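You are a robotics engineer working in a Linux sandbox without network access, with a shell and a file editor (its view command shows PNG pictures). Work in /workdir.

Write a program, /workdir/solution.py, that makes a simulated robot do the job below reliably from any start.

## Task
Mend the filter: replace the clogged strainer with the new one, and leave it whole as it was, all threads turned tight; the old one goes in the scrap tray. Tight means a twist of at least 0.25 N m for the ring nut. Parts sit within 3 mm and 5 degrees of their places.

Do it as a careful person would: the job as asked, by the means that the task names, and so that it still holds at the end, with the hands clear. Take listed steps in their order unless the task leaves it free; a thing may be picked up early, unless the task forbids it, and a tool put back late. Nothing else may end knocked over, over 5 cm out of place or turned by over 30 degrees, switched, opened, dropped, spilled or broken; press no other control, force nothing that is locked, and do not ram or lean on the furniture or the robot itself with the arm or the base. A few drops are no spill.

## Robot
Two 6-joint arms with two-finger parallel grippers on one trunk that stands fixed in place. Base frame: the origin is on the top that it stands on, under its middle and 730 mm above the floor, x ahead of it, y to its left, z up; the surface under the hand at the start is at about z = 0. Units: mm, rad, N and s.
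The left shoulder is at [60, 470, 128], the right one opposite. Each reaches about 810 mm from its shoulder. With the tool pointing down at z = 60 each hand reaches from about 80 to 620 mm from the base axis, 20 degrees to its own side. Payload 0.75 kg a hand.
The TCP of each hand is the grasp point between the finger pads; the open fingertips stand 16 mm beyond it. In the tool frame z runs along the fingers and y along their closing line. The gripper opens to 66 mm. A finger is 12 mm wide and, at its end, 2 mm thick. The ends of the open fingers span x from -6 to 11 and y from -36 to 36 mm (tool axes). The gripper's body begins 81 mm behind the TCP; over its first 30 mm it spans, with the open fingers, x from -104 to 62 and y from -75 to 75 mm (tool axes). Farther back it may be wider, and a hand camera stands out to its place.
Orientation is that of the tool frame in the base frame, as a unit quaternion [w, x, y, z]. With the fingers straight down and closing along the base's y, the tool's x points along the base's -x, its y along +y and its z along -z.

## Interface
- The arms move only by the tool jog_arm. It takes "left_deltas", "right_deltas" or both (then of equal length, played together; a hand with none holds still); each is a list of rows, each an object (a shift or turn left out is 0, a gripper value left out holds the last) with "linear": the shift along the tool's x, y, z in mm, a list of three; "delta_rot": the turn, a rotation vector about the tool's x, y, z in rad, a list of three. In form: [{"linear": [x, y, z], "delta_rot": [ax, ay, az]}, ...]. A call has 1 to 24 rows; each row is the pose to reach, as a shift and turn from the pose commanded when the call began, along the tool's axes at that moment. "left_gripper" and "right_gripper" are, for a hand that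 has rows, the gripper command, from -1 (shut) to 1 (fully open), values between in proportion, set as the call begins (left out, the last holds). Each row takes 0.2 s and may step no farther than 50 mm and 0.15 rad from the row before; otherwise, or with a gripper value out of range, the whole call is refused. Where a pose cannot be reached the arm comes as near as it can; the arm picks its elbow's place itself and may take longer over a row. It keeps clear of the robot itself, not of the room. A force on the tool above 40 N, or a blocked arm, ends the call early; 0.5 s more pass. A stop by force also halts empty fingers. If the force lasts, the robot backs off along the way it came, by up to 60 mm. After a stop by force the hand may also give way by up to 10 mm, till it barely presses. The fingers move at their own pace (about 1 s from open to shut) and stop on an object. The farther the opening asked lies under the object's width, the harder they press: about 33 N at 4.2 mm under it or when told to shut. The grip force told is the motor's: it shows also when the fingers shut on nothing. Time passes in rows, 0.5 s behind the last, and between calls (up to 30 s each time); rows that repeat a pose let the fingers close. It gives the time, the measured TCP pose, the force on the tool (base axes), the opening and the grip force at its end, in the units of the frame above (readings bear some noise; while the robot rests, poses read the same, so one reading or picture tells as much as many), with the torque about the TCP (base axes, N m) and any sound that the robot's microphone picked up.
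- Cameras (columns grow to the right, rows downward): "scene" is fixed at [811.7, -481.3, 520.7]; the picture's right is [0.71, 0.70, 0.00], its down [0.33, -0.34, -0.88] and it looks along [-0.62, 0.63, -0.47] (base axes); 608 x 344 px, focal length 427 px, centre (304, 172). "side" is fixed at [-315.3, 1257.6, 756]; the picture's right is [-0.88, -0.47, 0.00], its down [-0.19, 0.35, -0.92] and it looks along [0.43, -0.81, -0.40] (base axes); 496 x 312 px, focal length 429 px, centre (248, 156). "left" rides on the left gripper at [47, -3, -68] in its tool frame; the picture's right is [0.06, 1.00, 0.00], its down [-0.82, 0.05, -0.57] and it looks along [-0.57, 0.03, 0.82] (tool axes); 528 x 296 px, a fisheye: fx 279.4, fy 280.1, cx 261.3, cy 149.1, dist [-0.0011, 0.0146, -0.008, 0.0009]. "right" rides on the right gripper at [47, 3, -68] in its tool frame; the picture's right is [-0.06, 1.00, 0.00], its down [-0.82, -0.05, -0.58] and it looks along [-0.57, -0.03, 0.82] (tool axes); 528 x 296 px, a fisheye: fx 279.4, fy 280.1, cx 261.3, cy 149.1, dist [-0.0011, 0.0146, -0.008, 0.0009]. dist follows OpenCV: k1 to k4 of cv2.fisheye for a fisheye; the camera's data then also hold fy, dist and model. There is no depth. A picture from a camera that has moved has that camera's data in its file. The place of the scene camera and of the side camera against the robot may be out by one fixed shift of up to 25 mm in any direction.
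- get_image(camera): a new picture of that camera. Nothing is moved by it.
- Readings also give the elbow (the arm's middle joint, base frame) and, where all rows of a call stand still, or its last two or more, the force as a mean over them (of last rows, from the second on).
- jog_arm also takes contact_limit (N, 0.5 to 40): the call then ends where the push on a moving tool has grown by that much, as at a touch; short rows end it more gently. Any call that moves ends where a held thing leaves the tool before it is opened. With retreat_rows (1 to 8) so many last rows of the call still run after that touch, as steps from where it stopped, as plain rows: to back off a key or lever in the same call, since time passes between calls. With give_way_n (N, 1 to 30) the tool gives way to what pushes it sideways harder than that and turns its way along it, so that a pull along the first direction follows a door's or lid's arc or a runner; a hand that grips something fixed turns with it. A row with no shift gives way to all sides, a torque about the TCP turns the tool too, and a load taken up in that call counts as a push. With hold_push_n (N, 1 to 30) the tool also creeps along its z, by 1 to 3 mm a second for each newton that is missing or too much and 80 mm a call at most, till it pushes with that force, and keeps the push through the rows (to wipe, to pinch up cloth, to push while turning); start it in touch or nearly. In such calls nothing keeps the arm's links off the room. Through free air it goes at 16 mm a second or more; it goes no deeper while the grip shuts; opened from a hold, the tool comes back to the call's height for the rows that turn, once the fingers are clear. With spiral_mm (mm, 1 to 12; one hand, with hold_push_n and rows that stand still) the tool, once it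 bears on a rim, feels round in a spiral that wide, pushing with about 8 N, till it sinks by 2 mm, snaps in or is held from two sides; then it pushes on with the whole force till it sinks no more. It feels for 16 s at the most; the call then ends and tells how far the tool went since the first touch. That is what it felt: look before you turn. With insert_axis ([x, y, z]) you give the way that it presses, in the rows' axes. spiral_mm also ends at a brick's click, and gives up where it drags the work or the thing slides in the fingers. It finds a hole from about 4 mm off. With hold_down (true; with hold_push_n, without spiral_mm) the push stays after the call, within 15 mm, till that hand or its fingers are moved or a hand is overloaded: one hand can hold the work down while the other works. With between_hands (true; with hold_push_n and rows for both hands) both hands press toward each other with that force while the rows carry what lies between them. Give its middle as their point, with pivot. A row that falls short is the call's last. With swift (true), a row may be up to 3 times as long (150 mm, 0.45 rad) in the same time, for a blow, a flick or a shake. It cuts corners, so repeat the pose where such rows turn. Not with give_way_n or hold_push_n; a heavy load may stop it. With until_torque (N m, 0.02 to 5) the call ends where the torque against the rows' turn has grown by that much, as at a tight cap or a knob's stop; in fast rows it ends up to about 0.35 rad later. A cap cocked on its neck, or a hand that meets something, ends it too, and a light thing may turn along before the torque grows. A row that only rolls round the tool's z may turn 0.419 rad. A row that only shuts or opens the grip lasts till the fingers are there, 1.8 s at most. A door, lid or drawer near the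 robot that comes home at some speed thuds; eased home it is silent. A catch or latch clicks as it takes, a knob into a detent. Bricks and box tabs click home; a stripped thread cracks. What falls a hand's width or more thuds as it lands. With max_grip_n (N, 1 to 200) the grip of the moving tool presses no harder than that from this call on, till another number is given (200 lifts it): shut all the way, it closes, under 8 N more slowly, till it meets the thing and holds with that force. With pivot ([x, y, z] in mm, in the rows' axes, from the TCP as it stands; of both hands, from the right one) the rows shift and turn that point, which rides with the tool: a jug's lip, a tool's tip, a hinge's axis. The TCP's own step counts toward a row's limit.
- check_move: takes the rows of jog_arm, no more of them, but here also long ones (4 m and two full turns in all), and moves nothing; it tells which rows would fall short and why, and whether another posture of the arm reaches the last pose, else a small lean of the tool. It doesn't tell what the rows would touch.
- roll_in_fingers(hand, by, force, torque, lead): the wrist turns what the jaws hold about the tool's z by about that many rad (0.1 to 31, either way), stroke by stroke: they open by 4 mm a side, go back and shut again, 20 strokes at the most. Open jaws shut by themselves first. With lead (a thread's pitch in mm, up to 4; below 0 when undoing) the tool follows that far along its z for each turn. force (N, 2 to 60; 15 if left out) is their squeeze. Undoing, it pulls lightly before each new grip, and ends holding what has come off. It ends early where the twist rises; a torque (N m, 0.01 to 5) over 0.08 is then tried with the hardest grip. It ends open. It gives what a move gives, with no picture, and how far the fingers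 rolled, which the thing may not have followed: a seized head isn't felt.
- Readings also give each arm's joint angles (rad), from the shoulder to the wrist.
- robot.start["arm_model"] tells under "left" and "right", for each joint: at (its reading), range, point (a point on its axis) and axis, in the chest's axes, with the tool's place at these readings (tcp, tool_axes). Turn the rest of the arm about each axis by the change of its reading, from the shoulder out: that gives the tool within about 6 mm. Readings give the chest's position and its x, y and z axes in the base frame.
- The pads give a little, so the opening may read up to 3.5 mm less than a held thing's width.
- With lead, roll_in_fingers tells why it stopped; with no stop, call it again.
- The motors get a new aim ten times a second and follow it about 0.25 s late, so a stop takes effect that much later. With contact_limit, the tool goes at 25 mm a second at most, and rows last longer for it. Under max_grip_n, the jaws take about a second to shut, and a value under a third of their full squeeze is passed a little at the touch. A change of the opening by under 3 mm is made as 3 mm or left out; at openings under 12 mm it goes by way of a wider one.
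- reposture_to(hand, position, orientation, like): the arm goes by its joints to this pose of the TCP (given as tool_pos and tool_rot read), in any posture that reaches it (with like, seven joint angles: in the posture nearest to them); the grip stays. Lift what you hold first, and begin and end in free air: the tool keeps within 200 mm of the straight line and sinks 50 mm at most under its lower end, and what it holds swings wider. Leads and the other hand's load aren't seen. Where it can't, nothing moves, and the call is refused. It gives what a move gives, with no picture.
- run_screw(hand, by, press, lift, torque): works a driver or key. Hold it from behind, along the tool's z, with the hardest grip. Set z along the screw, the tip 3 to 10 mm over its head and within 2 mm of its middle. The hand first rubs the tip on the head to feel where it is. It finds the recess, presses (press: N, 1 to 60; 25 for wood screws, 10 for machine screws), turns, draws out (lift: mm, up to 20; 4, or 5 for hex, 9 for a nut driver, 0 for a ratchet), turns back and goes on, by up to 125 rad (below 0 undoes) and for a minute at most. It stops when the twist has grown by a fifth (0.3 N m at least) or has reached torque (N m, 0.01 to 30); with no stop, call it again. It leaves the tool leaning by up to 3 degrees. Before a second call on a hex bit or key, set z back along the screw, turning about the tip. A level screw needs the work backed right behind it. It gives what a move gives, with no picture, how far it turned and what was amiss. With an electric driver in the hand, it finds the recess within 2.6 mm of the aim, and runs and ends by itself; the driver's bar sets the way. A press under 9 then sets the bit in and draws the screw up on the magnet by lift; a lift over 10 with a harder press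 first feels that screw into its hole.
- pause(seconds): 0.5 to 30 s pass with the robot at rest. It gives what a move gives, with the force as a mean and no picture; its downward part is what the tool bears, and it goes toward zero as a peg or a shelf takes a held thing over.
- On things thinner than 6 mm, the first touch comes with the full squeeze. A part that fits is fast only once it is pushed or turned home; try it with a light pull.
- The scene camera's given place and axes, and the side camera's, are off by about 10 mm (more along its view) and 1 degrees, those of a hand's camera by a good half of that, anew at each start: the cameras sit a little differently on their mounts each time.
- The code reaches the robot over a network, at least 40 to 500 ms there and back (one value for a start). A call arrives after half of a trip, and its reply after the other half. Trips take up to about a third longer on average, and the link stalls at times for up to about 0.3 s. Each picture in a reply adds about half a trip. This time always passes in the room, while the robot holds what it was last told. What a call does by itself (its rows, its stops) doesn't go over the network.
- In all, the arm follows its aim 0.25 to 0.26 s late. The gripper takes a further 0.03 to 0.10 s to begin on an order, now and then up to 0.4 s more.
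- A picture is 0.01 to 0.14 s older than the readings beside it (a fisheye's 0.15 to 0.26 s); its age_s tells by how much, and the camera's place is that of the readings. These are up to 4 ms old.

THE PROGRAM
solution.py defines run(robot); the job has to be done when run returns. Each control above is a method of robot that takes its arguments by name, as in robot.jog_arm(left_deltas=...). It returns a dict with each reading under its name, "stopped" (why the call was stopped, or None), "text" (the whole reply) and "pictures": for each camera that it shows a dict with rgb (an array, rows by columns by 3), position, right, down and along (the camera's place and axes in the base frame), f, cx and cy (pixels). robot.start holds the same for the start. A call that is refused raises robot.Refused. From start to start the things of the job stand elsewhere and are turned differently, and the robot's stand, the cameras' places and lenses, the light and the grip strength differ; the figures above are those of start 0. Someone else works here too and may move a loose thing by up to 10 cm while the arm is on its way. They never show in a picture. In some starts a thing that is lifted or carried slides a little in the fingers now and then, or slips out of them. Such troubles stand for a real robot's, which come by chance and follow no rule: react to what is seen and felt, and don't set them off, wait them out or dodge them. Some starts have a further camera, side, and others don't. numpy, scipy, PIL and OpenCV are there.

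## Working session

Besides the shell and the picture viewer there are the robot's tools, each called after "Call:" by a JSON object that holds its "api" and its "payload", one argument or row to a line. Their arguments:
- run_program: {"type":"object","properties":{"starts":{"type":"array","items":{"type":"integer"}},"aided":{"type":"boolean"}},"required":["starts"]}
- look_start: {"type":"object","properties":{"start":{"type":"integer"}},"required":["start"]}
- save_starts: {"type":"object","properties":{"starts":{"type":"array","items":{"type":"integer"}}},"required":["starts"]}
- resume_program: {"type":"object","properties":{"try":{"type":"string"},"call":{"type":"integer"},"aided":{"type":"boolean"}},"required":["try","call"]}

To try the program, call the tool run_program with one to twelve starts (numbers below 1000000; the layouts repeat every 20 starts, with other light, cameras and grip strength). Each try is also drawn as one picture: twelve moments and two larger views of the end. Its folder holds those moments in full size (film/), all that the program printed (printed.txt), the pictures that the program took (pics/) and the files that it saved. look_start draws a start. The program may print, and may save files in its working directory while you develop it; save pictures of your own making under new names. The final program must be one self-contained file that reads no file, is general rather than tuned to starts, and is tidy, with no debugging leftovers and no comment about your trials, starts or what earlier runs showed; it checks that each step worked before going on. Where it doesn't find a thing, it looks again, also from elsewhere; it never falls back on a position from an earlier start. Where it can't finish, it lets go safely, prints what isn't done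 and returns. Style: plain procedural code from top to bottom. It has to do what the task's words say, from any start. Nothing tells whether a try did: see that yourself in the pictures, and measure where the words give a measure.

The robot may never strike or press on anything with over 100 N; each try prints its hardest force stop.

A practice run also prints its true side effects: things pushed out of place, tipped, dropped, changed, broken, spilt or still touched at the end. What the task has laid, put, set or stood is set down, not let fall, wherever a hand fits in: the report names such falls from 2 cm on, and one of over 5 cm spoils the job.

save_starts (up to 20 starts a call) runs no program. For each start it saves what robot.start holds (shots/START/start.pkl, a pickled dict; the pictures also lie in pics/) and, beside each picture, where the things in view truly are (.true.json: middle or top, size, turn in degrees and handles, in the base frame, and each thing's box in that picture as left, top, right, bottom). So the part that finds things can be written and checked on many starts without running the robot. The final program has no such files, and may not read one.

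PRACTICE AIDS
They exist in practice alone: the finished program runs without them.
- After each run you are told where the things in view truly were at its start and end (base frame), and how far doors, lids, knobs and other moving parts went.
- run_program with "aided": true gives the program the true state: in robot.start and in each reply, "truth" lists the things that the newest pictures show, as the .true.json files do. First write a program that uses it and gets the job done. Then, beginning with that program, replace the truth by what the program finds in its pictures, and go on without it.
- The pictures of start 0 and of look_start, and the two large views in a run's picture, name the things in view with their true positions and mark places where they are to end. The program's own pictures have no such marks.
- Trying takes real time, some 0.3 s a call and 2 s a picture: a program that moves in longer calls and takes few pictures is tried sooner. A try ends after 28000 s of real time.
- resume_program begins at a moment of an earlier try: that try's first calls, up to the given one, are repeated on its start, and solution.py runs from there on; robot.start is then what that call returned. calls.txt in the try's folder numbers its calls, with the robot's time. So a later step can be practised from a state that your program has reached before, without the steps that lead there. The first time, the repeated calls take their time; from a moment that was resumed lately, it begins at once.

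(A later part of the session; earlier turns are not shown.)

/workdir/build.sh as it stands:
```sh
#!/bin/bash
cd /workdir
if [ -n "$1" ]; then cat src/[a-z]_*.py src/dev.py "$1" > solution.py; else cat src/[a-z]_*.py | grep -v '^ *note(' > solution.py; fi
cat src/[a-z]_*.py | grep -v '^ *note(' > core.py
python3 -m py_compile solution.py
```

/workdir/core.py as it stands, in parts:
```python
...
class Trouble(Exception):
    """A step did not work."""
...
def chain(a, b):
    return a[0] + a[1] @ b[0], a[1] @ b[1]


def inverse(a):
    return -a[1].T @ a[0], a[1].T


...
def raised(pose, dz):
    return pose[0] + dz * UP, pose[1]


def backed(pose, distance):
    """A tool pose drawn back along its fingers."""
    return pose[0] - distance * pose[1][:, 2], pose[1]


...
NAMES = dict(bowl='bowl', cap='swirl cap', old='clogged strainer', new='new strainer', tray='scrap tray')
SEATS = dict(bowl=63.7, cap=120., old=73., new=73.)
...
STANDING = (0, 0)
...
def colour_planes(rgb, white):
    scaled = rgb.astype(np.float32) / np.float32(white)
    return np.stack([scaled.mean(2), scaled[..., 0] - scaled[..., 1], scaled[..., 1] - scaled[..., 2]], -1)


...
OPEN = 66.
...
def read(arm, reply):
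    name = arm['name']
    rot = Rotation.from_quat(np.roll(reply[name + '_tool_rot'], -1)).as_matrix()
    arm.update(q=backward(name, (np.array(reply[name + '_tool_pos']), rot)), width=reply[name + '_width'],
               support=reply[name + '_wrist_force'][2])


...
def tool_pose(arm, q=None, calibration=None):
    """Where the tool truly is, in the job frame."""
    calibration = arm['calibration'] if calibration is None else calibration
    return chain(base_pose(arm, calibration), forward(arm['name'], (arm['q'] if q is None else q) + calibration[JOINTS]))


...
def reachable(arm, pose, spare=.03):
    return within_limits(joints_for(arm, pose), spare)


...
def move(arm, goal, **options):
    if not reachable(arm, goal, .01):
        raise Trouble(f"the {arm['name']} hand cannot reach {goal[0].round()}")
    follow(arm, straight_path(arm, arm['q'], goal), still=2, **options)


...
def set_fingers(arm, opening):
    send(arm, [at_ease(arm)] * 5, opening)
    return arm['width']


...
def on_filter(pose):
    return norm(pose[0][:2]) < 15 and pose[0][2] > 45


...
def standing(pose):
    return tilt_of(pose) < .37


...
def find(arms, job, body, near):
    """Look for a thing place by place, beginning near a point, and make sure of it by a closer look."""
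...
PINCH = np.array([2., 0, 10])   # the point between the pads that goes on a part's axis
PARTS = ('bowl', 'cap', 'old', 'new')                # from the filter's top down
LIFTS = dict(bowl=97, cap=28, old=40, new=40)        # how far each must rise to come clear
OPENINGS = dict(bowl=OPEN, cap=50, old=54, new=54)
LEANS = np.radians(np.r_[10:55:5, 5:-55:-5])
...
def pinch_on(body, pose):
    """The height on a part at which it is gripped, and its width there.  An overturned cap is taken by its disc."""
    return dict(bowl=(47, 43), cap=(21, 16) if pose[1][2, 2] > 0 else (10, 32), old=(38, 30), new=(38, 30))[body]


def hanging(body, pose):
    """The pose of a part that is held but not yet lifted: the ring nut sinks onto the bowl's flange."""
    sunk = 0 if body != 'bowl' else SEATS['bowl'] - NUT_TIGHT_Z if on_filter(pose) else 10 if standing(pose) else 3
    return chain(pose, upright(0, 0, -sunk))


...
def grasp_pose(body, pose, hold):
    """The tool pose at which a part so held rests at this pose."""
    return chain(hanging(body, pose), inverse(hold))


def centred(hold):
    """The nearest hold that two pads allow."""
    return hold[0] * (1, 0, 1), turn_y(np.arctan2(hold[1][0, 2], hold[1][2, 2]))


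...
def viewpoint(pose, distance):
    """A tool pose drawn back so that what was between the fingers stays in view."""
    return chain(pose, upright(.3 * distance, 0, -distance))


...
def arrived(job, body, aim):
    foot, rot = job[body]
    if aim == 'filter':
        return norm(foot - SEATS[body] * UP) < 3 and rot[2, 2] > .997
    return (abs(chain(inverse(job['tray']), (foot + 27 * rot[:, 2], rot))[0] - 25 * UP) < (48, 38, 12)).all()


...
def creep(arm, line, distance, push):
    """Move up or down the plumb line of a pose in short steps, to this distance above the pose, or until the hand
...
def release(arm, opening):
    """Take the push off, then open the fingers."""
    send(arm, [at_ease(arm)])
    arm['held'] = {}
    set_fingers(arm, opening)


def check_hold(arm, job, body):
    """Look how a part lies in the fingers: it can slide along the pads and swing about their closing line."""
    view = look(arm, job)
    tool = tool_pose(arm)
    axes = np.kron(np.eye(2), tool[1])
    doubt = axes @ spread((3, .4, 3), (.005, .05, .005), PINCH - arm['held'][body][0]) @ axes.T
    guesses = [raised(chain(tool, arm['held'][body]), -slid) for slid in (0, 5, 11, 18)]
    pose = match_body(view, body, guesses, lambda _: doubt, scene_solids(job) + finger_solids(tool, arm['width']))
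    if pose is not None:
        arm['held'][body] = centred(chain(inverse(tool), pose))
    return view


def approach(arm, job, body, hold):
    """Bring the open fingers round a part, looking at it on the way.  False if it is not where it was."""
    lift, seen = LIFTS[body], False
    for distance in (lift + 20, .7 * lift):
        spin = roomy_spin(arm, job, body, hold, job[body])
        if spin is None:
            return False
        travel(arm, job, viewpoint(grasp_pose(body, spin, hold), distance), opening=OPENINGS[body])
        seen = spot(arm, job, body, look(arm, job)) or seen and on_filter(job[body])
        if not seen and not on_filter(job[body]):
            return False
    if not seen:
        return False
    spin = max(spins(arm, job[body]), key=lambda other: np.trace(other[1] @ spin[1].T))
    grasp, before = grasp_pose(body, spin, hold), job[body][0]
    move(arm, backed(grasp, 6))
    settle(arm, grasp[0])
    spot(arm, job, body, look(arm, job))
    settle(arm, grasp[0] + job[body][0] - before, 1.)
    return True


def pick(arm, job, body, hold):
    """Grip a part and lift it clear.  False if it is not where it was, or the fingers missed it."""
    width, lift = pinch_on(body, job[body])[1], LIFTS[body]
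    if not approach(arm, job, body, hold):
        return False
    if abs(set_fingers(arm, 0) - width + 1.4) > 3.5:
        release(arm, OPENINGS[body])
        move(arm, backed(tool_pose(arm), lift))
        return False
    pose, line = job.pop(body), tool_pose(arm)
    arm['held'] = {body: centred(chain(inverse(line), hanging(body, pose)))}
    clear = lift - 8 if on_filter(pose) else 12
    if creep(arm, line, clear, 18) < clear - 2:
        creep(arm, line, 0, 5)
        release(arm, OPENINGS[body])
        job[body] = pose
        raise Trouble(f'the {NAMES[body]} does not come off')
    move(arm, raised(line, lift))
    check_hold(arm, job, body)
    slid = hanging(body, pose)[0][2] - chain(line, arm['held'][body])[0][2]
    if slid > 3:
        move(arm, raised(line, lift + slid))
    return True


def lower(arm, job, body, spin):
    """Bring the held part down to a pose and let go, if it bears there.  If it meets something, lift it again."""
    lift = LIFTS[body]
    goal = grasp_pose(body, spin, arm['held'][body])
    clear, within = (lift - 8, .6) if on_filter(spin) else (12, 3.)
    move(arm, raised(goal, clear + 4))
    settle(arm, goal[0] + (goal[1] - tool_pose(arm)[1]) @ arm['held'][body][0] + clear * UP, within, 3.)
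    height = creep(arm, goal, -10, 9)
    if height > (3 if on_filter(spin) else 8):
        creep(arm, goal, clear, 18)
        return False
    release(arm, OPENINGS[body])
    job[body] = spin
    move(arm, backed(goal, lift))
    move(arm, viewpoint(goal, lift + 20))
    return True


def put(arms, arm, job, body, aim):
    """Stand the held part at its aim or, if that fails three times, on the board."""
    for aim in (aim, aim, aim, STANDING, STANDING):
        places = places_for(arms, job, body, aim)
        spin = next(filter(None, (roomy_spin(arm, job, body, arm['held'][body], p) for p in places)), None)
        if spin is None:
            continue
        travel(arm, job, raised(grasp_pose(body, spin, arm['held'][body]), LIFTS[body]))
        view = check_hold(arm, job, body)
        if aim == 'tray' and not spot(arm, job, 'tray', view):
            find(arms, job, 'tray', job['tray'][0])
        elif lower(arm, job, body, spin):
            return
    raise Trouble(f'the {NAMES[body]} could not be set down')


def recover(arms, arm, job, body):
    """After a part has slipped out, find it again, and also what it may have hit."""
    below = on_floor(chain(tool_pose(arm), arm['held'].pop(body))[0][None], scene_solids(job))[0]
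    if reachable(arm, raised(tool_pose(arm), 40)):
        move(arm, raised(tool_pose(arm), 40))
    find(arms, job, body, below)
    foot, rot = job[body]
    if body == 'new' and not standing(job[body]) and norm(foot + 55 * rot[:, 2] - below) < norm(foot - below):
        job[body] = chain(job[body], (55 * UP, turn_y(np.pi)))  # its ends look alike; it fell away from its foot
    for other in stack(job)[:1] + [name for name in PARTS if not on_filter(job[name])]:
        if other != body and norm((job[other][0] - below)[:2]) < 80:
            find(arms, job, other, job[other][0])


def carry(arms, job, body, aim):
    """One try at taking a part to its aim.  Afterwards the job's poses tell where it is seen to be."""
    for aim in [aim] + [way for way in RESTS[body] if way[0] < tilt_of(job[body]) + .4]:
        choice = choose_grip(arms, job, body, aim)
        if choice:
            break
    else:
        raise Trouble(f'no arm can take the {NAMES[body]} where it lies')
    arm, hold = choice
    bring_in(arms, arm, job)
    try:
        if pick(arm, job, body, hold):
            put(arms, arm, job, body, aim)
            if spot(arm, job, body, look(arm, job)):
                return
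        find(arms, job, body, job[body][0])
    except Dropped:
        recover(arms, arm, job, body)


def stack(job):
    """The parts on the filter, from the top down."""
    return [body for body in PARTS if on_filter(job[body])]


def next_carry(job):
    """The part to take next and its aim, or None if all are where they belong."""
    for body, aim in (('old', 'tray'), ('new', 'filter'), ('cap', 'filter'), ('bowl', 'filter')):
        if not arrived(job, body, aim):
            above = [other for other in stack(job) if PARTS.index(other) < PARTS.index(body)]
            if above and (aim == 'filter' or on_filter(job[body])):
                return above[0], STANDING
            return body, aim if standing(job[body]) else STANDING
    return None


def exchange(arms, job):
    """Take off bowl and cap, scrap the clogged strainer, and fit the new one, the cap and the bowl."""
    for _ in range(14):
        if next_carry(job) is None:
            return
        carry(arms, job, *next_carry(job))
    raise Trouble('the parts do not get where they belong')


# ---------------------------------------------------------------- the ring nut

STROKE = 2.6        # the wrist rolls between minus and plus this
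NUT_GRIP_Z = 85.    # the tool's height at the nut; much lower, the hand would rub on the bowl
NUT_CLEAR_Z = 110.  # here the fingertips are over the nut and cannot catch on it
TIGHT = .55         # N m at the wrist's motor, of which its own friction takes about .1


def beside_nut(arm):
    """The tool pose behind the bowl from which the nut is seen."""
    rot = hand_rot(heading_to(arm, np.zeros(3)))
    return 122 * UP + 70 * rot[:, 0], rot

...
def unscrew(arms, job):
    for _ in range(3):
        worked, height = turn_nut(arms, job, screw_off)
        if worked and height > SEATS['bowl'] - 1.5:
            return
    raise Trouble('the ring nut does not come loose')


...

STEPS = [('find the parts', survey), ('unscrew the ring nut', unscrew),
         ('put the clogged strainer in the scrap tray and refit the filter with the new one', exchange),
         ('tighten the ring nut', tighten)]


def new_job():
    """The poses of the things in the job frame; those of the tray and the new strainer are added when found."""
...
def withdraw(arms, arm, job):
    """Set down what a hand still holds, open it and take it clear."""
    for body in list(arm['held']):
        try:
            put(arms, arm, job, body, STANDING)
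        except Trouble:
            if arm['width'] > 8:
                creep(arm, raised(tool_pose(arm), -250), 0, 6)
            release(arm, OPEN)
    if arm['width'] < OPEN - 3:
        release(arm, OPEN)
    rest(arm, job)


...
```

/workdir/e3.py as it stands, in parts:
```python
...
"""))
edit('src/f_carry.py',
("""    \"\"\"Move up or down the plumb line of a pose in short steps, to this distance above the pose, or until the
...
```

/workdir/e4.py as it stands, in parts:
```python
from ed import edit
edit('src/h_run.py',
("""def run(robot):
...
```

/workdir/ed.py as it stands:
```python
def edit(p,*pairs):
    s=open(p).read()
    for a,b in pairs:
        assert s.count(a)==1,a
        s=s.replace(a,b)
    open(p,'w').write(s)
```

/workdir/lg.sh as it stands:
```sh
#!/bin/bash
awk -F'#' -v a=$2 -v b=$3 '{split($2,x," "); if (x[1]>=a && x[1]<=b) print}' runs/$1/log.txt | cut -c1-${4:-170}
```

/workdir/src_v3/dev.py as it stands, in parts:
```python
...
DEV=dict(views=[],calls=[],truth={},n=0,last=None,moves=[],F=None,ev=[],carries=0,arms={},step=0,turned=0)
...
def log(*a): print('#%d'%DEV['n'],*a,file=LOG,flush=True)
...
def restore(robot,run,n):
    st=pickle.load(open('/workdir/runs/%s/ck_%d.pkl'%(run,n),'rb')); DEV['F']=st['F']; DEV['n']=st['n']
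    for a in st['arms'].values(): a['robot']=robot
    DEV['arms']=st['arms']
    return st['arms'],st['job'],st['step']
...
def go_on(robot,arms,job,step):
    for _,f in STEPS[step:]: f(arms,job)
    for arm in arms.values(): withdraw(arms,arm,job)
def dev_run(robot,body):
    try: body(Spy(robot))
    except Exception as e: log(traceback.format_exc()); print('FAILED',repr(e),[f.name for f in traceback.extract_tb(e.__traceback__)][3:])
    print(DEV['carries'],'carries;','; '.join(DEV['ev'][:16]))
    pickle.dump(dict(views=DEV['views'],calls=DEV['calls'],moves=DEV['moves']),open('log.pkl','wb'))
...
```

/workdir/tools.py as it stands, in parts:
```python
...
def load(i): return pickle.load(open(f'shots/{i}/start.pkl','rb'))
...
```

```bash
cd /workdir; python3 - <<'E'
from ed import edit
s=open('src/f_carry.py').read()
i=s.index('def stack(job):'); tail=s[i:]; open('src/f_carry.py','w').write(s[:i])
edit('src/f_carry.py',
("LIFTS = dict(bowl=97, cap=28, old=40, new=40)        # how far each must rise to come clear\n",
 "LIFTS = dict(bowl=105, cap=28, old=40, new=40)       # how far each must rise to come well clear\n"
 "SLIDES = dict(bowl=50, cap=9, old=23, new=23)        # how far each can slide before it leaves the fingers\n"),
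('''    """Look how a part lies in the fingers: it can slide along the pads and swing about their closing line."""
''','''    """Look how a part lies in the fingers: it can slide along the pads and swing about their closing line.
    Returns whether it was seen, and the picture."""
'''),
("for slid in (0, 5, 11, 18)]","for slid in range(0, SLIDES[body], 6)]"),
('''        arm['held'][body] = centred(chain(inverse(tool), pose))
    return view
''','''        arm['held'][body] = centred(chain(inverse(tool), pose))
    return pose is not None, view


def hoist(arm, job, body, spin):
    """Lift the held part straight up from a pose until it is seen to be clear.  If it sticks, or has slid farther
    than the arm can make up for, bring it down again and return False."""
    lift = LIFTS[body]
    clear = lift - 12 if on_filter(spin) else 12
    for _ in range(3):
        line = grasp_pose(body, spin, arm['held'][body])
        if not reachable(arm, raised(line, lift), .01) or creep(arm, line, clear, 18) < clear - 2:
            break
        move(arm, raised(line, lift))
        seen, _ = check_hold(arm, job, body)
        if not on_filter(spin) or seen and grasp_pose(body, spin, arm['held'][body])[0][2] < line[0][2] + 7:
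            return True
    creep(arm, line, -10, 9)
    return False


def leave(arm, job, body, spin):
    """Let go of a part that bears at this pose, and draw back to where it is in view."""
    hold = arm['held'][body]
    slid = (PINCH - hold[0]) @ hold[1][:, 2] - pinch_on(body, spin)[0]
    grasp = raised(grasp_pose(body, spin, hold), -slid)
    release(arm, OPENINGS[body])
    job[body] = spin
    move(arm, backed(grasp, LIFTS[body]))
    move(arm, viewpoint(grasp, LIFTS[body] + 20))
'''),
('''    """Grip a part and lift it clear.  False if it is not where it was, or the fingers missed it."""
    width, lift = pinch_on(body, job[body])[1], LIFTS[body]
    if not approach(arm, job, body, hold):
        return False
    if abs(set_fingers(arm, 0) - width + 1.4) > 3.5:
        release(arm, OPENINGS[body])
        move(arm, backed(tool_pose(arm), lift))
        return False
    pose, line = job.pop(body), tool_pose(arm)
    arm['held'] = {body: centred(chain(inverse(line), hanging(body, pose)))}
    clear = lift - 8 if on_filter(pose) else 12
    if creep(arm, line, clear, 18) < clear - 2:
        creep(arm, line, 0, 5)
        release(arm, OPENINGS[body])
        job[body] = pose
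        raise Trouble(f'the {NAMES[body]} does not come off')
    move(arm, raised(line, lift))
    check_hold(arm, job, body)
    slid = hanging(body, pose)[0][2] - chain(line, arm['held'][body])[0][2]
    if slid > 3:
        move(arm, raised(line, lift + slid))
    return True
''','''    """Grip a part and lift it clear.  False if it is not where it was, the fingers miss it, or it stays behind."""
    if not approach(arm, job, body, hold):
        return False
    gripped = abs(set_fingers(arm, 0) + 1.4 - pinch_on(body, job[body])[1]) < 3.5
    pose, tool = job.pop(body), tool_pose(arm)
    arm['held'] = {body: centred(chain(inverse(tool), hanging(body, pose)))}
    spin = pose[0], tool[1] @ arm['held'][body][1]
    if gripped and hoist(arm, job, body, spin):
        return True
    leave(arm, job, body, spin)
    return False
'''),
('''    """Bring the held part down to a pose and let go, if it bears there.  If it meets something, lift it again."""
    lift = LIFTS[body]
    goal = grasp_pose(body, spin, arm['held'][body])
    clear, within = (lift - 8, .6) if on_filter(spin) else (12, 3.)
''','''    """Bring the held part down to a pose and let go.  If it meets something on the way, lift it again."""
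    goal = grasp_pose(body, spin, arm['held'][body])
    clear, within = (LIFTS[body] - 12, .6) if on_filter(spin) else (12, 3.)
'''),
('''    if height > (3 if on_filter(spin) else 8):
        creep(arm, goal, clear, 18)
        return False
    release(arm, OPENINGS[body])
    job[body] = spin
    move(arm, backed(goal, lift))
    move(arm, viewpoint(goal, lift + 20))
    return True
''','''    if height > (3 if on_filter(spin) else 8) and hoist(arm, job, body, spin):
        return False
    leave(arm, job, body, spin)
    return True
'''),
('''        view = check_hold(arm, job, body)
''','''        seen, view = check_hold(arm, job, body)
'''),
('''        elif lower(arm, job, body, spin):
''','''        elif (seen or aim != 'filter') and lower(arm, job, body, spin):
'''),
('''    """One try at taking a part to its aim.  Afterwards the job's poses tell where it is seen to be."""''',
 '''    """One try at taking a part to its aim.  Afterwards the job's poses tell where it is seen to be."""'''),
('''def recover(arms, arm, job, body):''','''def stack(job):
    """The parts on the filter, from the top down."""
    return [body for body in PARTS if on_filter(job[body])]


def recover(arms, arm, job, body):'''))
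s=open('src/h_run.py').read()
s=s.replace('''STEPS = [('find the parts', survey), ('unscrew the ring nut', unscrew),
         ('put the clogged strainer in the scrap tray and refit the filter with the new one', exchange),
         ('tighten the ring nut', tighten)]


''','''def next_carry(job):
    """The part to take next and its aim, or None if all are where they belong."""
    for body, aim in (('old', 'tray'), ('new', 'filter'), ('cap', 'filter'), ('bowl', 'filter')):
        if not arrived(job, body, aim):
            above = [other for other in stack(job) if PARTS.index(other) < PARTS.index(body)]
            if above and (aim == 'filter' or on_filter(job[body])):
                return above[0], STANDING
            return body, aim if standing(job[body]) else STANDING
    return None


def exchange(arms, job):
    """Take off bowl and cap, scrap the clogged strainer, and fit the new one, the cap and the bowl."""
    for body in PARTS:
        if body not in job:
            find(arms, job, body, np.zeros(2))
    for _ in range(14):
        if next_carry(job) is None:
            return
        body, aim = next_carry(job)
        carry(arms, job, body, aim)
        if (body, aim) == ('bowl', STANDING) and on_filter(job[body]) and job[body][0][2] < SEATS[body] + 2:
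            unscrew(arms, job)
    raise Trouble('the parts do not get where they belong')


STEPS = [('find the parts', survey), ('unscrew the ring nut', unscrew),
         ('put the clogged strainer in the scrap tray and refit the filter with the new one', exchange),
         ('tighten the ring nut', tighten)]


''')
s=s.replace('''                creep(arm, raised(tool_pose(arm), -250), 0, 6)
            release(arm, OPEN)
''','''                creep(arm, raised(tool_pose(arm), -250), 0, 6)
                job[body] = chain(tool_pose(arm), arm['held'][body])
            release(arm, OPEN)
''')
open('src/h_run.py','w').write(s)
E
./build.sh; cat src/h_run.py | sed -n '30,80p'
cat > t34.py <<'E'
import core,pickle,time,sys,glob
from core import *
np.set_printoptions(suppress=True,linewidth=200,precision=1)
def rehold(v,shift=0):
    arm=dict(v['arm']); arm['held']=dict(arm['held']); job=v['job']; view=dict(v['view']); body=list(arm['held'])[0]
    view['planes']=cv2.GaussianBlur(colour_planes(view['rgb'],arm['white']),(0,0),.7)
    core.look=lambda a,j: view
    tool=tool_pose(arm); z0=chain(tool,arm['held'][body])[0]
    arm['held'][body]=chain(inverse(tool),raised(chain(tool,arm['held'][body]),shift))
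    t=time.time(); seen,_=check_hold(arm,job,body)
    return body,seen,chain(tool,arm['held'][body])[0]-z0,'%.1fs'%(time.time()-t)
L=pickle.load(open('runs/029_start84/log.pkl','rb'))
for k in (15,16): print(k,rehold(L['views'][k]))
for d in sorted(glob.glob('runs/029_start8[0-3]')):
    L=pickle.load(open(d+'/log.pkl','rb'))
    for v in L['views']:
        if v['arm']['held']:
            b=list(v['arm']['held'])[0]
            print(d[-2:],v['n'],rehold(v),rehold(v,SLIDES[b]*.55)[1:3],rehold(v,SLIDES[b]*.9)[1:3])
E
python3 t34.py
```

```text
         ('put the clogged strainer in the scrap tray and refit the filter with the new one', exchange),
         ('tighten the ring nut', tighten)]


def new_job():
    """The poses of the things in the job frame; those of the tray and the new strainer are added when found."""
    return dict(board=upright(0, 0, 0), head=upright(0, 0, 0), leaflet=upright(0, 0, 0), bowl=upright(0, 0, NUT_TIGHT_Z),
                cap=upright(0, 0, SEATS['cap']), old=upright(0, 0, SEATS['old']))


def withdraw(arms, arm, job):
    """Set down what a hand still holds, open it and take it clear."""
    for body in list(arm['held']):
        try:
            put(arms, arm, job, body, STANDING)
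        except Trouble:
            if arm['width'] > 8:
                creep(arm, raised(tool_pose(arm), -250), 0, 6)
                job[body] = chain(tool_pose(arm), arm['held'][body])
            release(arm, OPEN)
    if arm['width'] < OPEN - 3:
        release(arm, OPEN)
    rest(arm, job)


def run(robot):
    arms, job, steps = {name: new_arm(robot, name) for name in SHOULDERS}, new_job(), list(STEPS)
    for _ in range(4):
        try:
            while steps:
                steps[0][1](arms, job)
                steps.pop(0)
        except (Trouble, robot.Refused) as trouble:
            print(f'Could not {steps[0][0]}: {trouble}')
        for arm in arms.values():
            try:
                withdraw(arms, arm, job)
            except (Trouble, robot.Refused) as trouble:
                print(f"The {arm['name']} hand is not clear: {trouble}")
        if not steps:
            return
    print('Not done:', '; '.join(what for what, _ in steps))
15 ('bowl', True, array([ -0.2,   0.4, -39.3]), '0.8s')
16 ('bowl', True, array([  0.2,  -0.5, -39.2]), '0.8s')
80 122 ('bowl', True, array([ 0.6, -0.9,  0.7]), '1.0s') (True, array([ 0.7, -0.9,  0.6])) (True, array([ 0.6, -0.8,  1. ]))
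80 124 ('bowl', True, array([-0. ,  0. ,  0.1]), '1.0s') (True, array([-0.1,  0.2,  0.6])) (True, array([-0. ,  0. ,  0.1]))
80 158 ('cap', True, array([-0.1,  0.2,  0.8]), '0.3s') (True, array([-0.1,  0.2,  0.8])) (True, array([-0.1,  0.2,  0.8]))
80 160 ('cap', True, array([-0.4,  0.3, -4.7]), '0.3s') (True, array([-0.4,  0.3, -4.5])) (True, array([-0.4,  0.3, -4.5]))
80 202 ('old', True, array([ 0.2,  0.3, -0.9]), '0.4s') (True, array([ 0.2,  0.3, -0.9])) (True, array([ 0.2,  0.3, -0.9]))
80 204 ('old', True, array([ 0.1,  0.1, -0. ]), '0.4s') (True, array([0.1, 0.1, 0. ])) (True, array([-0. , -0. ,  0.3]))
80 232 ('new', True, array([ 0.2, -0.3,  0.2]), '1.9s') (True, array([ 0.2, -0.3,  0.2])) (True, array([ 0.2, -0.3,  0.2]))
80 234 ('new', True, array([-0. ,  0.1, -0.2]), '2.1s') (True, array([-0. ,  0.1, -0.2])) (False, array([ 0. , -0. , 20.7]))
80 273 ('cap', True, array([-0.2,  0.2, -0.1]), '0.3s') (True, array([-0.3,  0.2,  0. ])) (True, array([-0.3,  0.2, -0. ]))
80 275 ('cap', True, array([ 0.2, -0.3,  0. ]), '0.3s') (True, array([ 0.2, -0.2,  0.2])) (True, array([ 0.1, -0.2,  0.2]))
80 307 ('bowl', True, array([ 0.2, -0.5,  0. ]), '0.9s') (True, array([ 0.1, -0.3,  0.7])) (True, array([ 0.2, -0.4,  0.6]))
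80 309 ('bowl', True, array([ 0.1, -0.1, -0.3]), '1.0s') (True, array([ 0.1, -0.1, -0.2])) (True, array([ 0.1, -0.1,  0. ]))
80 358 ('bowl', True, array([ 0.8, -1.1, -0.4]), '0.9s') (True, array([ 0.8, -1.1, -0.5])) (True, array([ 0.8, -1.1, -0.4]))
80 360 ('bowl', True, array([ 0.1, -0.1, -0.1]), '1.0s') (True, array([ 0.1, -0.1, -0. ])) (True, array([ 0. , -0. ,  0.2]))
80 387 ('bowl', True, array([ 0.3, -0.4, -0.6]), '1.0s') (True, array([ 0.1, -0.1,  0.1])) (True, array([ 0.2, -0.2, -0. ]))
80 389 ('bowl', True, array([ 0.1, -0.1, -0.1]), '0.9s') (True, array([ 0.1, -0.1, -0.1])) (True, array([ 0.1, -0.1, -0.1]))
81 119 ('bowl', True, array([-0.4, -0.7, -0.2]), '0.8s') (True, array([-0.4, -0.8,  0.1])) (True, array([-0.3, -0.5,  0.6]))
81 121 ('bowl', True, array([0.2, 0.5, 0.6]), '0.8s') (True, array([0.2, 0.5, 0.6])) (True, array([0.3, 0.7, 1. ]))
81 158 ('cap', True, array([-0.1, -0.1,  0.2]), '0.3s') (True, array([-0. , -0.1,  0.3])) (True, array([-0.1, -0.1,  0.3]))
81 160 ('cap', True, array([-0. , -0.1, -0.1]), '0.3s') (True, array([-0. , -0.1, -0. ])) (True, array([-0. , -0.1, -0.1]))
81 194 ('old', True, array([ 0.1,  0.2, -0.6]), '0.4s') (True, array([ 0.1,  0.2, -0.6])) (True, array([ 0.1,  0.2, -0.6]))
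81 196 ('old', True, array([ 0.1,  0.1, -0.2]), '0.5s') (True, array([0.1, 0.1, 0. ])) (True, array([0.1, 0.1, 0. ]))
81 239 ('new', True, array([-0.1, -0.2,  0.6]), '2.0s') (True, array([-0.1, -0.2,  0.6])) (True, array([-0.1, -0.2,  0.6]))
81 241 ('new', True, array([ 0.1,  0.1, -0.1]), '2.0s') (True, array([ 0.1,  0.1, -0.1])) (True, array([ 0.1,  0.1, -0.1]))
81 279 ('cap', True, array([ 0.1,  0.4, -0.4]), '0.3s') (True, array([ 0.1,  0.4, -0.4])) (True, array([ 0.1,  0.4, -0.3]))
81 281 ('cap', True, array([-0. , -0. ,  0.1]), '0.3s') (True, array([-0., -0.,  0.])) (True, array([0. , 0. , 0.1]))
81 313 ('bowl', True, array([ 0.7,  1.6, -0.2]), '0.8s') (True, array([0.7, 1.6, 0.2])) (True, array([0.7, 1.5, 0.2]))
81 315 ('bowl', True, array([-0.1, -0.2, -0.4]), '0.8s') (True, array([-0.1, -0.2,  0.1])) (True, array([-0.1, -0.2,  0.1]))
82 123 ('bowl', True, array([-0.1,  0.1,  1.7]), '0.9s') (True, array([-0.2,  0.2,  1.9])) (True, array([-0.1,  0.2,  1.9]))
82 125 ('bowl', True, array([ 0. , -0.1, -0.2]), '1.0s') (True, array([ 0. , -0. , -0.1])) (True, array([ 0. , -0. , -0.1]))
82 172 ('cap', True, array([-0.1,  0.2,  1.5]), '0.3s') (True, array([-0.1,  0.2,  1.7])) (True, array([-0.1,  0.1,  1.7]))
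82 174 ('cap', True, array([-0.5,  0.4,  0.2]), '0.3s') (True, array([-0.5,  0.4,  0.2])) (True, array([-0.5,  0.4,  0.2]))
82 216 ('old', True, array([0.2, 0.3, 1.3]), '0.4s') (True, array([0.2, 0.3, 1.3])) (True, array([0.2, 0.3, 1.3]))
82 218 ('old', True, array([-0. , -0.1,  0.1]), '0.4s') (True, array([-0. , -0.1,  0.2])) (True, array([-0.1, -0.1,  0.2]))
82 254 ('new', True, array([-0.6,  0.3,  1.3]), '1.6s') (True, array([-0.6,  0.3,  1.3])) (True, array([-0.6,  0.3,  1.3]))
82 256 ('new', True, array([-0. ,  0. , -0.2]), '1.6s') (True, array([-0. ,  0. , -0.2])) (True, array([-2.2,  2.8,  9.4]))
82 286 ('cap', True, array([ 0.1, -0.1,  0.2]), '0.2s') (True, array([ 0.1, -0.1,  0.2])) (True, array([ 0. , -0. ,  0.3]))
82 288 ('cap', True, array([ 0. , -0. ,  0.2]), '0.2s') (True, array([-0. ,  0. ,  0.3])) (True, array([ 0. , -0. ,  0.3]))
82 319 ('bowl', True, array([ 0.2, -0.3, -0.2]), '0.9s') (True, array([ 0.1, -0.1,  0.3])) (True, array([ 0.1, -0.1,  0.3]))
82 321 ('bowl', True, array([ 0.1, -0.1, -0.3]), '0.9s') (True, array([ 0.2, -0.2, -0.5])) (True, array([-0.1,  0.1,  0.5]))
83 121 ('bowl', True, array([ 0.3, -0.4,  0.5]), '0.8s') (True, array([ 0.2, -0.3,  1. ])) (True, array([ 0.2, -0.3,  1. ]))
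83 123 ('bowl', True, array([ 0. , -0. ,  0.1]), '0.8s') (True, array([-0.1,  0.1,  0.6])) (True, array([-0.1,  0.1,  0.6]))
83 161 ('cap', True, array([-0.2,  0.3,  0.2]), '0.2s') (True, array([-0.2,  0.3,  0.2])) (True, array([-0.2,  0.2,  0.2]))
83 163 ('cap', True, array([-0.3,  0.2, -0. ]), '0.2s') (True, array([-0.3,  0.2,  0.1])) (True, array([-0.3,  0.2,  0.2]))
83 208 ('old', True, array([0.4, 0.7, 4. ]), '0.4s') (True, array([0.4, 0.7, 4. ])) (True, array([0.4, 0.7, 4.1]))
83 210 ('old', True, array([-0.2, -0.4,  0.7]), '0.4s') (True, array([-0.4, -0.7,  1.2])) (True, array([-0.3, -0.5,  0.9]))
83 238 ('new', True, array([ 0.1, -0.1,  0.8]), '1.6s') (True, array([ 0.1, -0.1,  0.8])) (True, array([ 0.1, -0.1,  0.8]))
83 240 ('new', True, array([-0.1,  0.1, -0. ]), '1.6s') (True, array([-0.1,  0.1, -0. ])) (True, array([-2. ,  2.5,  7.2]))
83 282 ('cap', True, array([ 0. , -0.1, -0.4]), '0.2s') (True, array([ 0. , -0. , -0.4])) (True, array([ 0. , -0. , -0.3]))
83 284 ('cap', True, array([-0.1,  0.2,  0.2]), '0.3s') (True, array([-0.1,  0.2,  0.2])) (True, array([-0.1,  0.2,  0.3]))
83 320 ('bowl', True, array([ 0.6, -1. , -0.2]), '0.9s') (True, array([ 0.5, -0.8,  0.5])) (True, array([ 0.5, -0.8,  0.5]))
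83 322 ('bowl', True, array([ 0.1, -0.1, -0.2]), '0.8s') (True, array([ 0.1, -0.1, -0.3])) (True, array([ 0., -0., -0.]))
```

```bash
cd /workdir; python3 - <<'E'
from ed import edit
edit('src/f_carry.py',
("range(0, SLIDES[body], 6)","range(0, SLIDES[body] + 3, 6)"),
("clear = lift - 12 if","clear = lift - 8 if"),
("(LIFTS[body] - 12, .6)","(LIFTS[body] - 8, .6)"))
E
./build.sh; cat t19.py t25.py; time python3 t25.py
```

```text
from core import *
import pickle,sys,time,collections
def mkarms(F):
    return {n:dict(name=n,base=upright(-F[0],-F[1],0),calibration=np.zeros(18),held={},q=np.zeros(6),width=66) for n in SHOULDERS}
def mkjob():
    j=new_job(); j['tray']=upright(40,-215,12); j['new']=upright(0,0,73); j['old']=upright(40,-215,16); j['cap']=upright(-140,240,12); j['bowl']=upright(-140,120,12); return j
if __name__=='__main__':
  rng=np.random.default_rng(int(sys.argv[1]))
  for body,k in (('new',1),('bowl',1),('cap',1)):
    C=collections.Counter(); t=time.time()
    for i in range(25):
        F=(rng.choice([275,325,375]),rng.choice([-80,-30,20,70])); arms=mkarms(F); job=mkjob()
        if body=='new': job['cap']=upright(-140,240,12)
        while True:
            xy=rng.uniform((-170,-200),(110,260)); tilt,h=RESTS[body][k]; az=rng.uniform(-np.pi,np.pi)
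            job[body]=(np.r_[xy,12+h],turn_z(az)@turn_y(tilt))
            if gap(np.concatenate([s['corners'] for s in scene_solids({body:job[body]})]),scene_solids(without(without(job,body),'board')))>10: break
        r=choose_grip(arms,job,body,'board'); tag=''
        if r is None: r=choose_grip(arms,job,body,'lying'); tag='L'
        C['none' if r is None else tag+str(round(np.degrees(np.arctan2(-r[1][1][0,2],-r[1][1][2,2]))))]+=1
        if r is None: print(body,F,xy.round(),round(az,1))
    print(body,dict(C),'%.1fs each'%((time.time()-t)/25))
from t19 import *
def lean(r): return 'none' if r is None else r[0]['name'][0]+str(round(np.degrees(np.arctan2(-r[1][1][0,2],-r[1][1][2,2]))))
for fx in (275,325,375):
  for fy in (-80,-30,20,70):
    arms=mkarms((fx,fy)); job=new_job(); job['tray']=upright(40,-215,12); job['new']=upright(20,150,12); job['bowl']=upright(0,0,63.7); out=[]
    while next_carry(job):
        body,aim=next_carry(job); r=choose_grip(arms,job,body,aim); out.append(body+':'+lean(r))
        if r is None: break
        job[body]=next(filter(None,(roomy_spin(r[0],job,body,r[1],p) for p in places_for(arms,job,body,aim))))
        if aim==STANDING: out.append(str(job[body][0][:2]))
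    print(fx,fy,*out)
275 -80 bowl:r10 [-100. -160.] cap:r10 [-140.  -40.] old:r10 new:r10 cap:r10 bowl:r10
275 -30 bowl:r10 [-100. -160.] cap:r10 [-140.  -40.] old:r10 new:l10 cap:r10 bowl:r10
275 20 bowl:l10 [-100.  200.] cap:l10 [-140.   80.] old:r10 new:l10 cap:l10 bowl:l10
275 70 bowl:l10 [-100.  200.] cap:l10 [-140.   80.] old:r15 new:l10 cap:l10 bowl:l10
325 -80 bowl:r10 [-100. -160.] cap:r10 [-140.  -40.] old:r10 new:r15 cap:r10 bowl:r10
325 -30 bowl:r10 [-100. -160.] cap:r10 [-140.  -40.] old:r10 new:l10 cap:r10 bowl:r10
325 20 bowl:l10 [-100.  200.] cap:l10 [-140.   80.] old:r10 new:l10 cap:l10 bowl:l10
325 70 bowl:l10 [-140.  120.] cap:l10 [-140.  240.] old:r20 new:l10 cap:l10 bowl:l10
375 -80 bowl:r10 [-140. -120.] cap:r10 [-140. -240.] old:r10 new:r25 cap:r10 bowl:r10
375 -30 bowl:r10 [-100. -160.] cap:r10 [-140.  -40.] old:r10 new:l15 cap:r10 bowl:r10
375 20 bowl:l15 [-140.  120.] cap:l10 [-140.  240.] old:r15 new:l10 cap:l10 bowl:l15
375 70 bowl:l10 [-140.  120.] cap:l10 [-140.  240.] old:r25 new:l10 cap:l10 bowl:l10
real	0m3.865s
user	0m3.599s
sys	0m0.418s
```

```bash
cd /workdir; cat > x13.py <<'E'
def test(robot):
    arms,job,step=restore(robot,'029_start84',81); DEV['step']=2
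    go_on(robot,arms,job,2)
def run(robot): dev_run(robot,test)
E
./build.sh x13.py
```

```text
(no output)
```

Call:
{"api": "resume_program", "payload": {
  "try": "029_start84",
  "call": 81,
  "aided": true
}}

```text
start 84: the program ran to its end; ended at 737 s after 394 calls; force stops 0; side effects: none; picture: runs/030_start84/film.png
truly, at the start (base frame, mm): strainer middle [230.0, 219.0, 40.0], turned -7.0 degrees; swirl cap middle [275.0, 20.0, 132.0], turned -90.0 degrees; filter bowl middle [275.0, 20.0, 109.0], turned -90.0 degrees; ring nut middle [275.0, 20.0, 67.0], turned -90.0 degrees; clogged strainer middle [275.0, 20.0, 101.0], turned -90.0 degrees; scrap tray top [315.0, -195.0, 16.0], turned -90.0 degrees; scrap tray middle [315.0, -195.0, 26.0], turned -90.0 degrees; filter head middle [275.0, 20.0, 49.0], turned -90.0 degrees; leaflet middle [537.0, 20.0, 133.0], turned -90.0 degrees; water filter job board middle [255.0, 20.0, 10.0], turned -90.0 degrees
truly, at the end (base frame, mm): strainer middle [276.0, 20.0, 101.0], turned -15.0 degrees; swirl cap middle [275.0, 20.0, 132.0], turned -91.0 degrees; filter bowl middle [275.0, 20.0, 109.0], turned -87.0 degrees; ring nut middle [275.0, 20.0, 67.0], turned -84.0 degrees; clogged strainer middle [316.0, -194.0, 44.0], turned -110.0 degrees; scrap tray top [315.0, -195.0, 16.0], turned -90.0 degrees; scrap tray middle [315.0, -195.0, 26.0], turned -90.0 degrees; filter head middle [275.0, 20.0, 49.0], turned -90.0 degrees; water filter job board middle [255.0, 20.0, 10.0], turned -90.0 degrees
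6 carries; #111 slid bowl [ -0.3   0.2 -35.5]; #464 tight True 0.66 M0.60 in 22.91
```

```bash
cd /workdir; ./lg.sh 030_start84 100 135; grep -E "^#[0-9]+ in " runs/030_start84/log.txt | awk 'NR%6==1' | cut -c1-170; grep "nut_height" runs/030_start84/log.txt
```

```text
#100   mv l 1 at [ -0.1   0.1 160.5] miss [-0.5  0.5  0.0] 0.3 w 41.7 Fz -5.0 bowl[ -1.0   0.0 103.6] y-45 t0
#101   mv l 1 at [  0.2  -0.0 165.7] miss [-0.3  0.4 -0.7] 0.2 w 42.6 Fz -5.6 bowl[  0.0   0.0 108.6] y-45 t0
#102   mv l 1 at [  0.1  -1.0 172.5] miss [-0.3 -0.5  0.8] 0.1 w 41.4 Fz -6.6 bowl[ 0.0 -1.0 78.6] y-42 t0
#103   mv l 1 at [  0.8  -0.2 178.4] miss [ 0.3  0.2 -0.1] 0.2 w 41.4 Fz -7.2 bowl[ 1.0  0.0 84.6] y-42 t0
#104   mv l 1 at [  1.2   0.2 185.3] miss [0.8 0.7 1.0] 0.2 w 41.4 Fz -4.6 bowl[ 1.0  1.0 91.6] y-42 t0
#105   mv l 1 at [ -0.0   0.0 192.2] miss [-0.4  0.5  0.9] 0.1 w 41.4 Fz -5.2 bowl[ 0.0  0.0 98.6] y-42 t0
#106   mv l 1 at [  0.1  -0.4 197.6] miss [-0.4  0.1 -0.6] 0.1 w 41.4 Fz -5.6 bowl[  0.0  -1.0 103.6] y-42 t0
#107   mv l 1 at [  0.6  -0.0 203.4] miss [ 0.2  0.4 -0.2] 0.1 w 41.4 Fz -4.8 bowl[  0.0   0.0 109.6] y-42 t0
#108   mv l 1 at [  0.8  -0.6 210.3] miss [ 0.4 -0.2  0.8] 0.1 w 41.4 Fz -5.8 bowl[  1.0   0.0 116.6] y-42 t0
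#109   mv l 1 at [  0.5  -0.2 216.5] miss [0.1 0.2 0.3] 0.1 w 41.4 Fz -6.1 bowl[  1.0   0.0 122.6] y-42 t0
#110   mv l 1 at [ -0.6  -0.1 221.2] miss [-1.0  0.3  1.8] 0.2 w 41.4 Fz -6.5 bowl[ -1.0   0.0 126.6] y-42 t0
#111 look 3 l True at [ -0.3  -0.2 221.1] corr [ 0.3 -0.1 -0.0] [0.0 0.0 0.0]
#111 EVENT slid bowl [ -0.3   0.2 -35.5]
#111 hold bowl prior [ -0.9   0.8 164.1] [0.1 0.1] seen (array([ -1.2,   1.1, 128.7]), array([0.1, 0.2])) bowl[ -1.0   0.0 126.6] y-42 t0
#112   mv l 1 at [  0.5  -0.8 226.7] miss [-0.2  0.1 -0.5] 0.3 w 41.4 Fz -6.7 bowl[  0.0   0.0 132.6] y-42 t0
#113   mv l 1 at [ -0.1  -0.3 232.1] miss [-0.8  0.6 -0.6] 0.3 w 41.4 Fz -6.5 bowl[  0.0   0.0 137.6] y-42 t0
#114   mv l 1 at [  1.7   0.1 237.9] miss [ 1.0  1.0 -0.2] 0.3 w 41.4 Fz -8.4 bowl[  1.0   1.0 143.6] y-42 t0
#115   mv l 1 at [  0.3   0.3 243.2] miss [-0.3  1.2 -0.7] 0.3 w 41.4 Fz -8.0 bowl[  0.0   1.0 148.6] y-42 t1
#116   mv l 1 at [ -0.5  -0.9 248.0] miss [-1.2 -0.0 -1.2] 0.3 w 41.4 Fz -8.3 bowl[ -1.0  -1.0 153.6] y-42 t0
#117   mv l 1 at [  0.7  -1.7 255.4] miss [ 0.1 -0.8  0.6] 0.1 w 41.4 Fz -8.6 bowl[  1.0  -2.0 161.6] y-42 t0
#118 look 4 l True at [  0.9  -1.6 255.4] corr [ 0.2  0.0 -0.0] [0.0 0.0 0.0]
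#118 hold bowl prior [  0.1  -0.3 162.9] [0.0 0.1] seen (array([  0.4,  -0.6, 161.9]), array([-0.3,  0.7])) bowl[  1.0  -2.0 161.6] y-42 t0
#119   mv l 18 at [-137.9  118.4  200.1] miss [ 1.6  0.7 -0.4] 0.2 w 41.4 Fz 4.0 bowl[-138.0  119.0  106.6] y-55 t1
#120 look 5 l True at [-138.3  118.4  199.8] corr [-0.3 -0.0 -0.3] [-0.0 -0.0  0.0]
#120 hold bowl prior [-138.5  120.4  106.3] [-0.1  0.2] seen (array([-138.3,  119.9,  106.3]), array([-0.5,  1.9])) bowl[-138.0  119.0  106.6] y-55 t1
#121   mv l 6 at [-140.4  116.0  111.5] miss [-1.3  0.5  0.1] 0.2 w 41.4 Fz 2.6 bowl[-142.0  120.0   18.6] y-55 t3
#122   mv l 1 at [-138.9  115.6  106.0] miss [ 0.0 -0.9 -0.5] 0.2 w 41.4 Fz 3.5 bowl[-140.0  121.0   13.6] y-55 t3
#123   mv l 1 at [-138.5  115.3  102.2] miss [ 0.6 -0.1 -0.7] 0.2 w 41.4 Fz -1.1 bowl[-140.0  120.0   12.6] y-55 t0
#124   mv l 1 at [-139.4  114.9   99.7] miss [-0.3 -0.5  0.5] 0.4 w 41.4 Fz 3.4 bowl[-140.0  119.0   12.6] y-55 t0
#125   mv l 1 at [-138.7  116.5   96.3] miss [ 0.3  1.0 -0.4] 0.3 w 41.4 Fz 3.3 bowl[-140.0  120.0   12.6] y-55 t0
#126   mv l 1 at [-138.6  116.2   96.2] miss [0.5 0.7 2.9] 0.4 w 41.4 Fz 12.4 bowl[-140.0  120.0   12.6] y-55 t0
#127   mv l 1 at [-138.8  115.5   96.1] miss [0.2 0.1 2.9] 0.4 w 41.4 Fz 16.7 bowl[-140.0  120.0   12.6] y-55 t0
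#127 put bowl 0.7366420551306874 bowl[-140.0  120.0   12.6] y-55 t0
#130   mv l 5 at [-142.2  128.1  162.7] miss [-0.6  0.3 -0.7] 0.1 w 66.0 Fz -5.2 
#131   mv l 3 at [-149.7  166.5  178.6] miss [ 0.1 -0.1 -0.1] 0.2 w 66.0 Fz 0.4 
#132 look 6 l True at [-150.0  166.4  178.3] corr [-0.3 -0.1 -0.3] [-0.0 -0.0  0.0]
#132 spot bowl True [-140.1  120.0   11.6] bowl[-140.0  120.0   12.6] y-55 t0
#132 checkpoint 2
#132 CARRY cap (0, 0)
#132 pick left cap lean 10
#133   mv l 15 at [ -8.6  20.6 196.4] miss [0.8 0.4 0.4] 0.3 w 50.1 Fz -4.3 
#134 look 7 l True at [ -8.5  20.4 196.6] corr [ 0.1 -0.2  0.2] [0.0 0.0 0.0]
#134 spot cap True [  0.2  -0.1 119.7] cap[  0.0   0.0 120.0] y-90 t0
#135   mv l 3 at [ -3.0   8.1 168.6] miss [ 0.6  0.1 -0.6] 0.3 w 50.1 Fz 3.5 
#345 in 3.86 q5 -1.74 lag [ 0.7 23.8  6.5 -1.4  3.9  7.3] M 0.06 at [ 0.2 -0.3 86.7] w 57.0 bowl[ 0.0 -1.0 62.6] y-82 t0 glass[ 0.0 -1.0 67.0] y-86 t0
#364 in 9.08 q5 -1.74 lag [ 0.7 22.3  8.8 -0.7  1.1 12.0] M 0.04 at [ 0.1 -0.4 85.9] w 56.7 bowl[ 0.0 -1.0 61.6] y-19 t0 glass[ 0.0 -1.0 67.0] y-86 t0
#378 in 13.56 q5 -2.47 lag [-0.6 24.4  7.0  0.3  4.5  8.6] M 0.10 at [ 0.9  0.8 84.8] w 56.1 bowl[ 0.0 -1.0 59.6] y87 t0 glass[ 0.0 -1.0 67.0] y-86 t0
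#384 in 14.34 q5 -1.69 lag [-1.2 22.6  9.1 -0.6  5.4  9.0] M 0.05 at [ 1.6  0.5 84.5] w 56.1 bowl[ 0.0 -1.0 59.6] y42 t0 glass[ 0.0 -1.0 67.0] y-86 t0
#390 in 15.12 q5 -0.91 lag [-1.0 21.3  9.9 -0.3  7.6  6.0] M 0.07 at [ 1.7 -0.1 84.1] w 56.1 bowl[ 0.0 -1.0 59.6] y-2 t0 glass[ 0.0 -1.0 67.0] y-86 t0
#396 in 15.90 q5 -0.13 lag [ 0.6 20.6  9.8 -0.9  8.4  9.4] M 0.08 at [ 1.1 -0.5 83.7] w 56.1 bowl[ 0.0  0.0 59.6] y-47 t0 glass[ 0.0 -1.0 67.0] y-86 t0
#402 in 16.68 q5 0.65 lag [ 0.9 19.4 11.0  1.7  7.3  3.9] M 0.09 at [ 0.5 -0.9 83.4] w 56.1 bowl[ 0.0  0.0 58.6] y-92 t0 glass[ 0.0 -1.0 67.0] y-86 t0
#408 in 17.46 q5 1.42 lag [ 2.6 19.8  7.4 -0.6  8.9 10.0] M 0.04 at [-0.1 -0.5 82.6] w 56.1 bowl[ 0.0  0.0 58.6] y-136 t0 glass[ 0.0  0.0 67.0] y-86 t0
#414 in 18.24 q5 2.21 lag [ 2.8 20.2  5.8 -0.6  7.4  6.9] M 0.13 at [-0.5  0.1 82.3] w 56.1 bowl[ 0.0  0.0 58.6] y-180 t0 glass[ 0.0  0.0 67.0] y-86 t0
#432 in 19.02 q5 -2.21 lag [-0.3 21.9 11.6 -1.3  0.4  2.9] M 0.08 at [ 1.1  0.9 85.9] w 55.5 bowl[ 0.0  0.0 58.6] y136 t0 glass[ 0.0 -1.0 67.0] y-86 t0
#438 in 19.80 q5 -1.43 lag [ 0.2 20.3 12.9 -4.0  2.3  7.7] M 0.03 at [ 1.6  0.4 85.4] w 55.5 bowl[ 0.0  0.0 57.6] y92 t0 glass[ 0.0 -1.0 67.0] y-86 t0
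#444 in 20.58 q5 -0.65 lag [-0.1 19.6 12.8 -2.6  5.6  5.6] M 0.16 at [ 1.7 -0.2 85.0] w 55.5 bowl[ 0.0  0.0 57.6] y47 t0 glass[ 0.0  0.0 67.0] y-86 t0
#450 in 21.36 q5 0.12 lag [ 0.4 20.8  9.8 -0.2  9.9 10.7] M 0.10 at [ 1.2 -0.6 84.8] w 55.5 bowl[ 0.0  0.0 57.6] y2 t0 glass[ 0.0  0.0 67.0] y-86 t0
#456 in 22.14 q5 0.91 lag [ 2.5 20.0 10.3 -1.9  6.5  3.6] M 0.08 at [ 0.2 -0.4 84.6] w 55.5 bowl[ 0.0  0.0 57.6] y-43 t0 glass[ 0.0  0.0 67.0] y-86 t0
#462 in 22.83 q5 1.57 lag [ 1.3 18.7 11.1  1.4  4.8 38.1] M 0.35 at [ 0.1 -0.3 84.1] w 55.5 bowl[ 0.0  0.0 56.6] y-80 t0 glass[ 0.0  0.0 67.0] y-86 t0
#337 nut_height 62.74944748661427 bowl[ 0.0 -1.0 63.6] y-33 t0
#472 nut_height 56.80831896059977 bowl[ 0.0  0.0 56.6] y-84 t0
```

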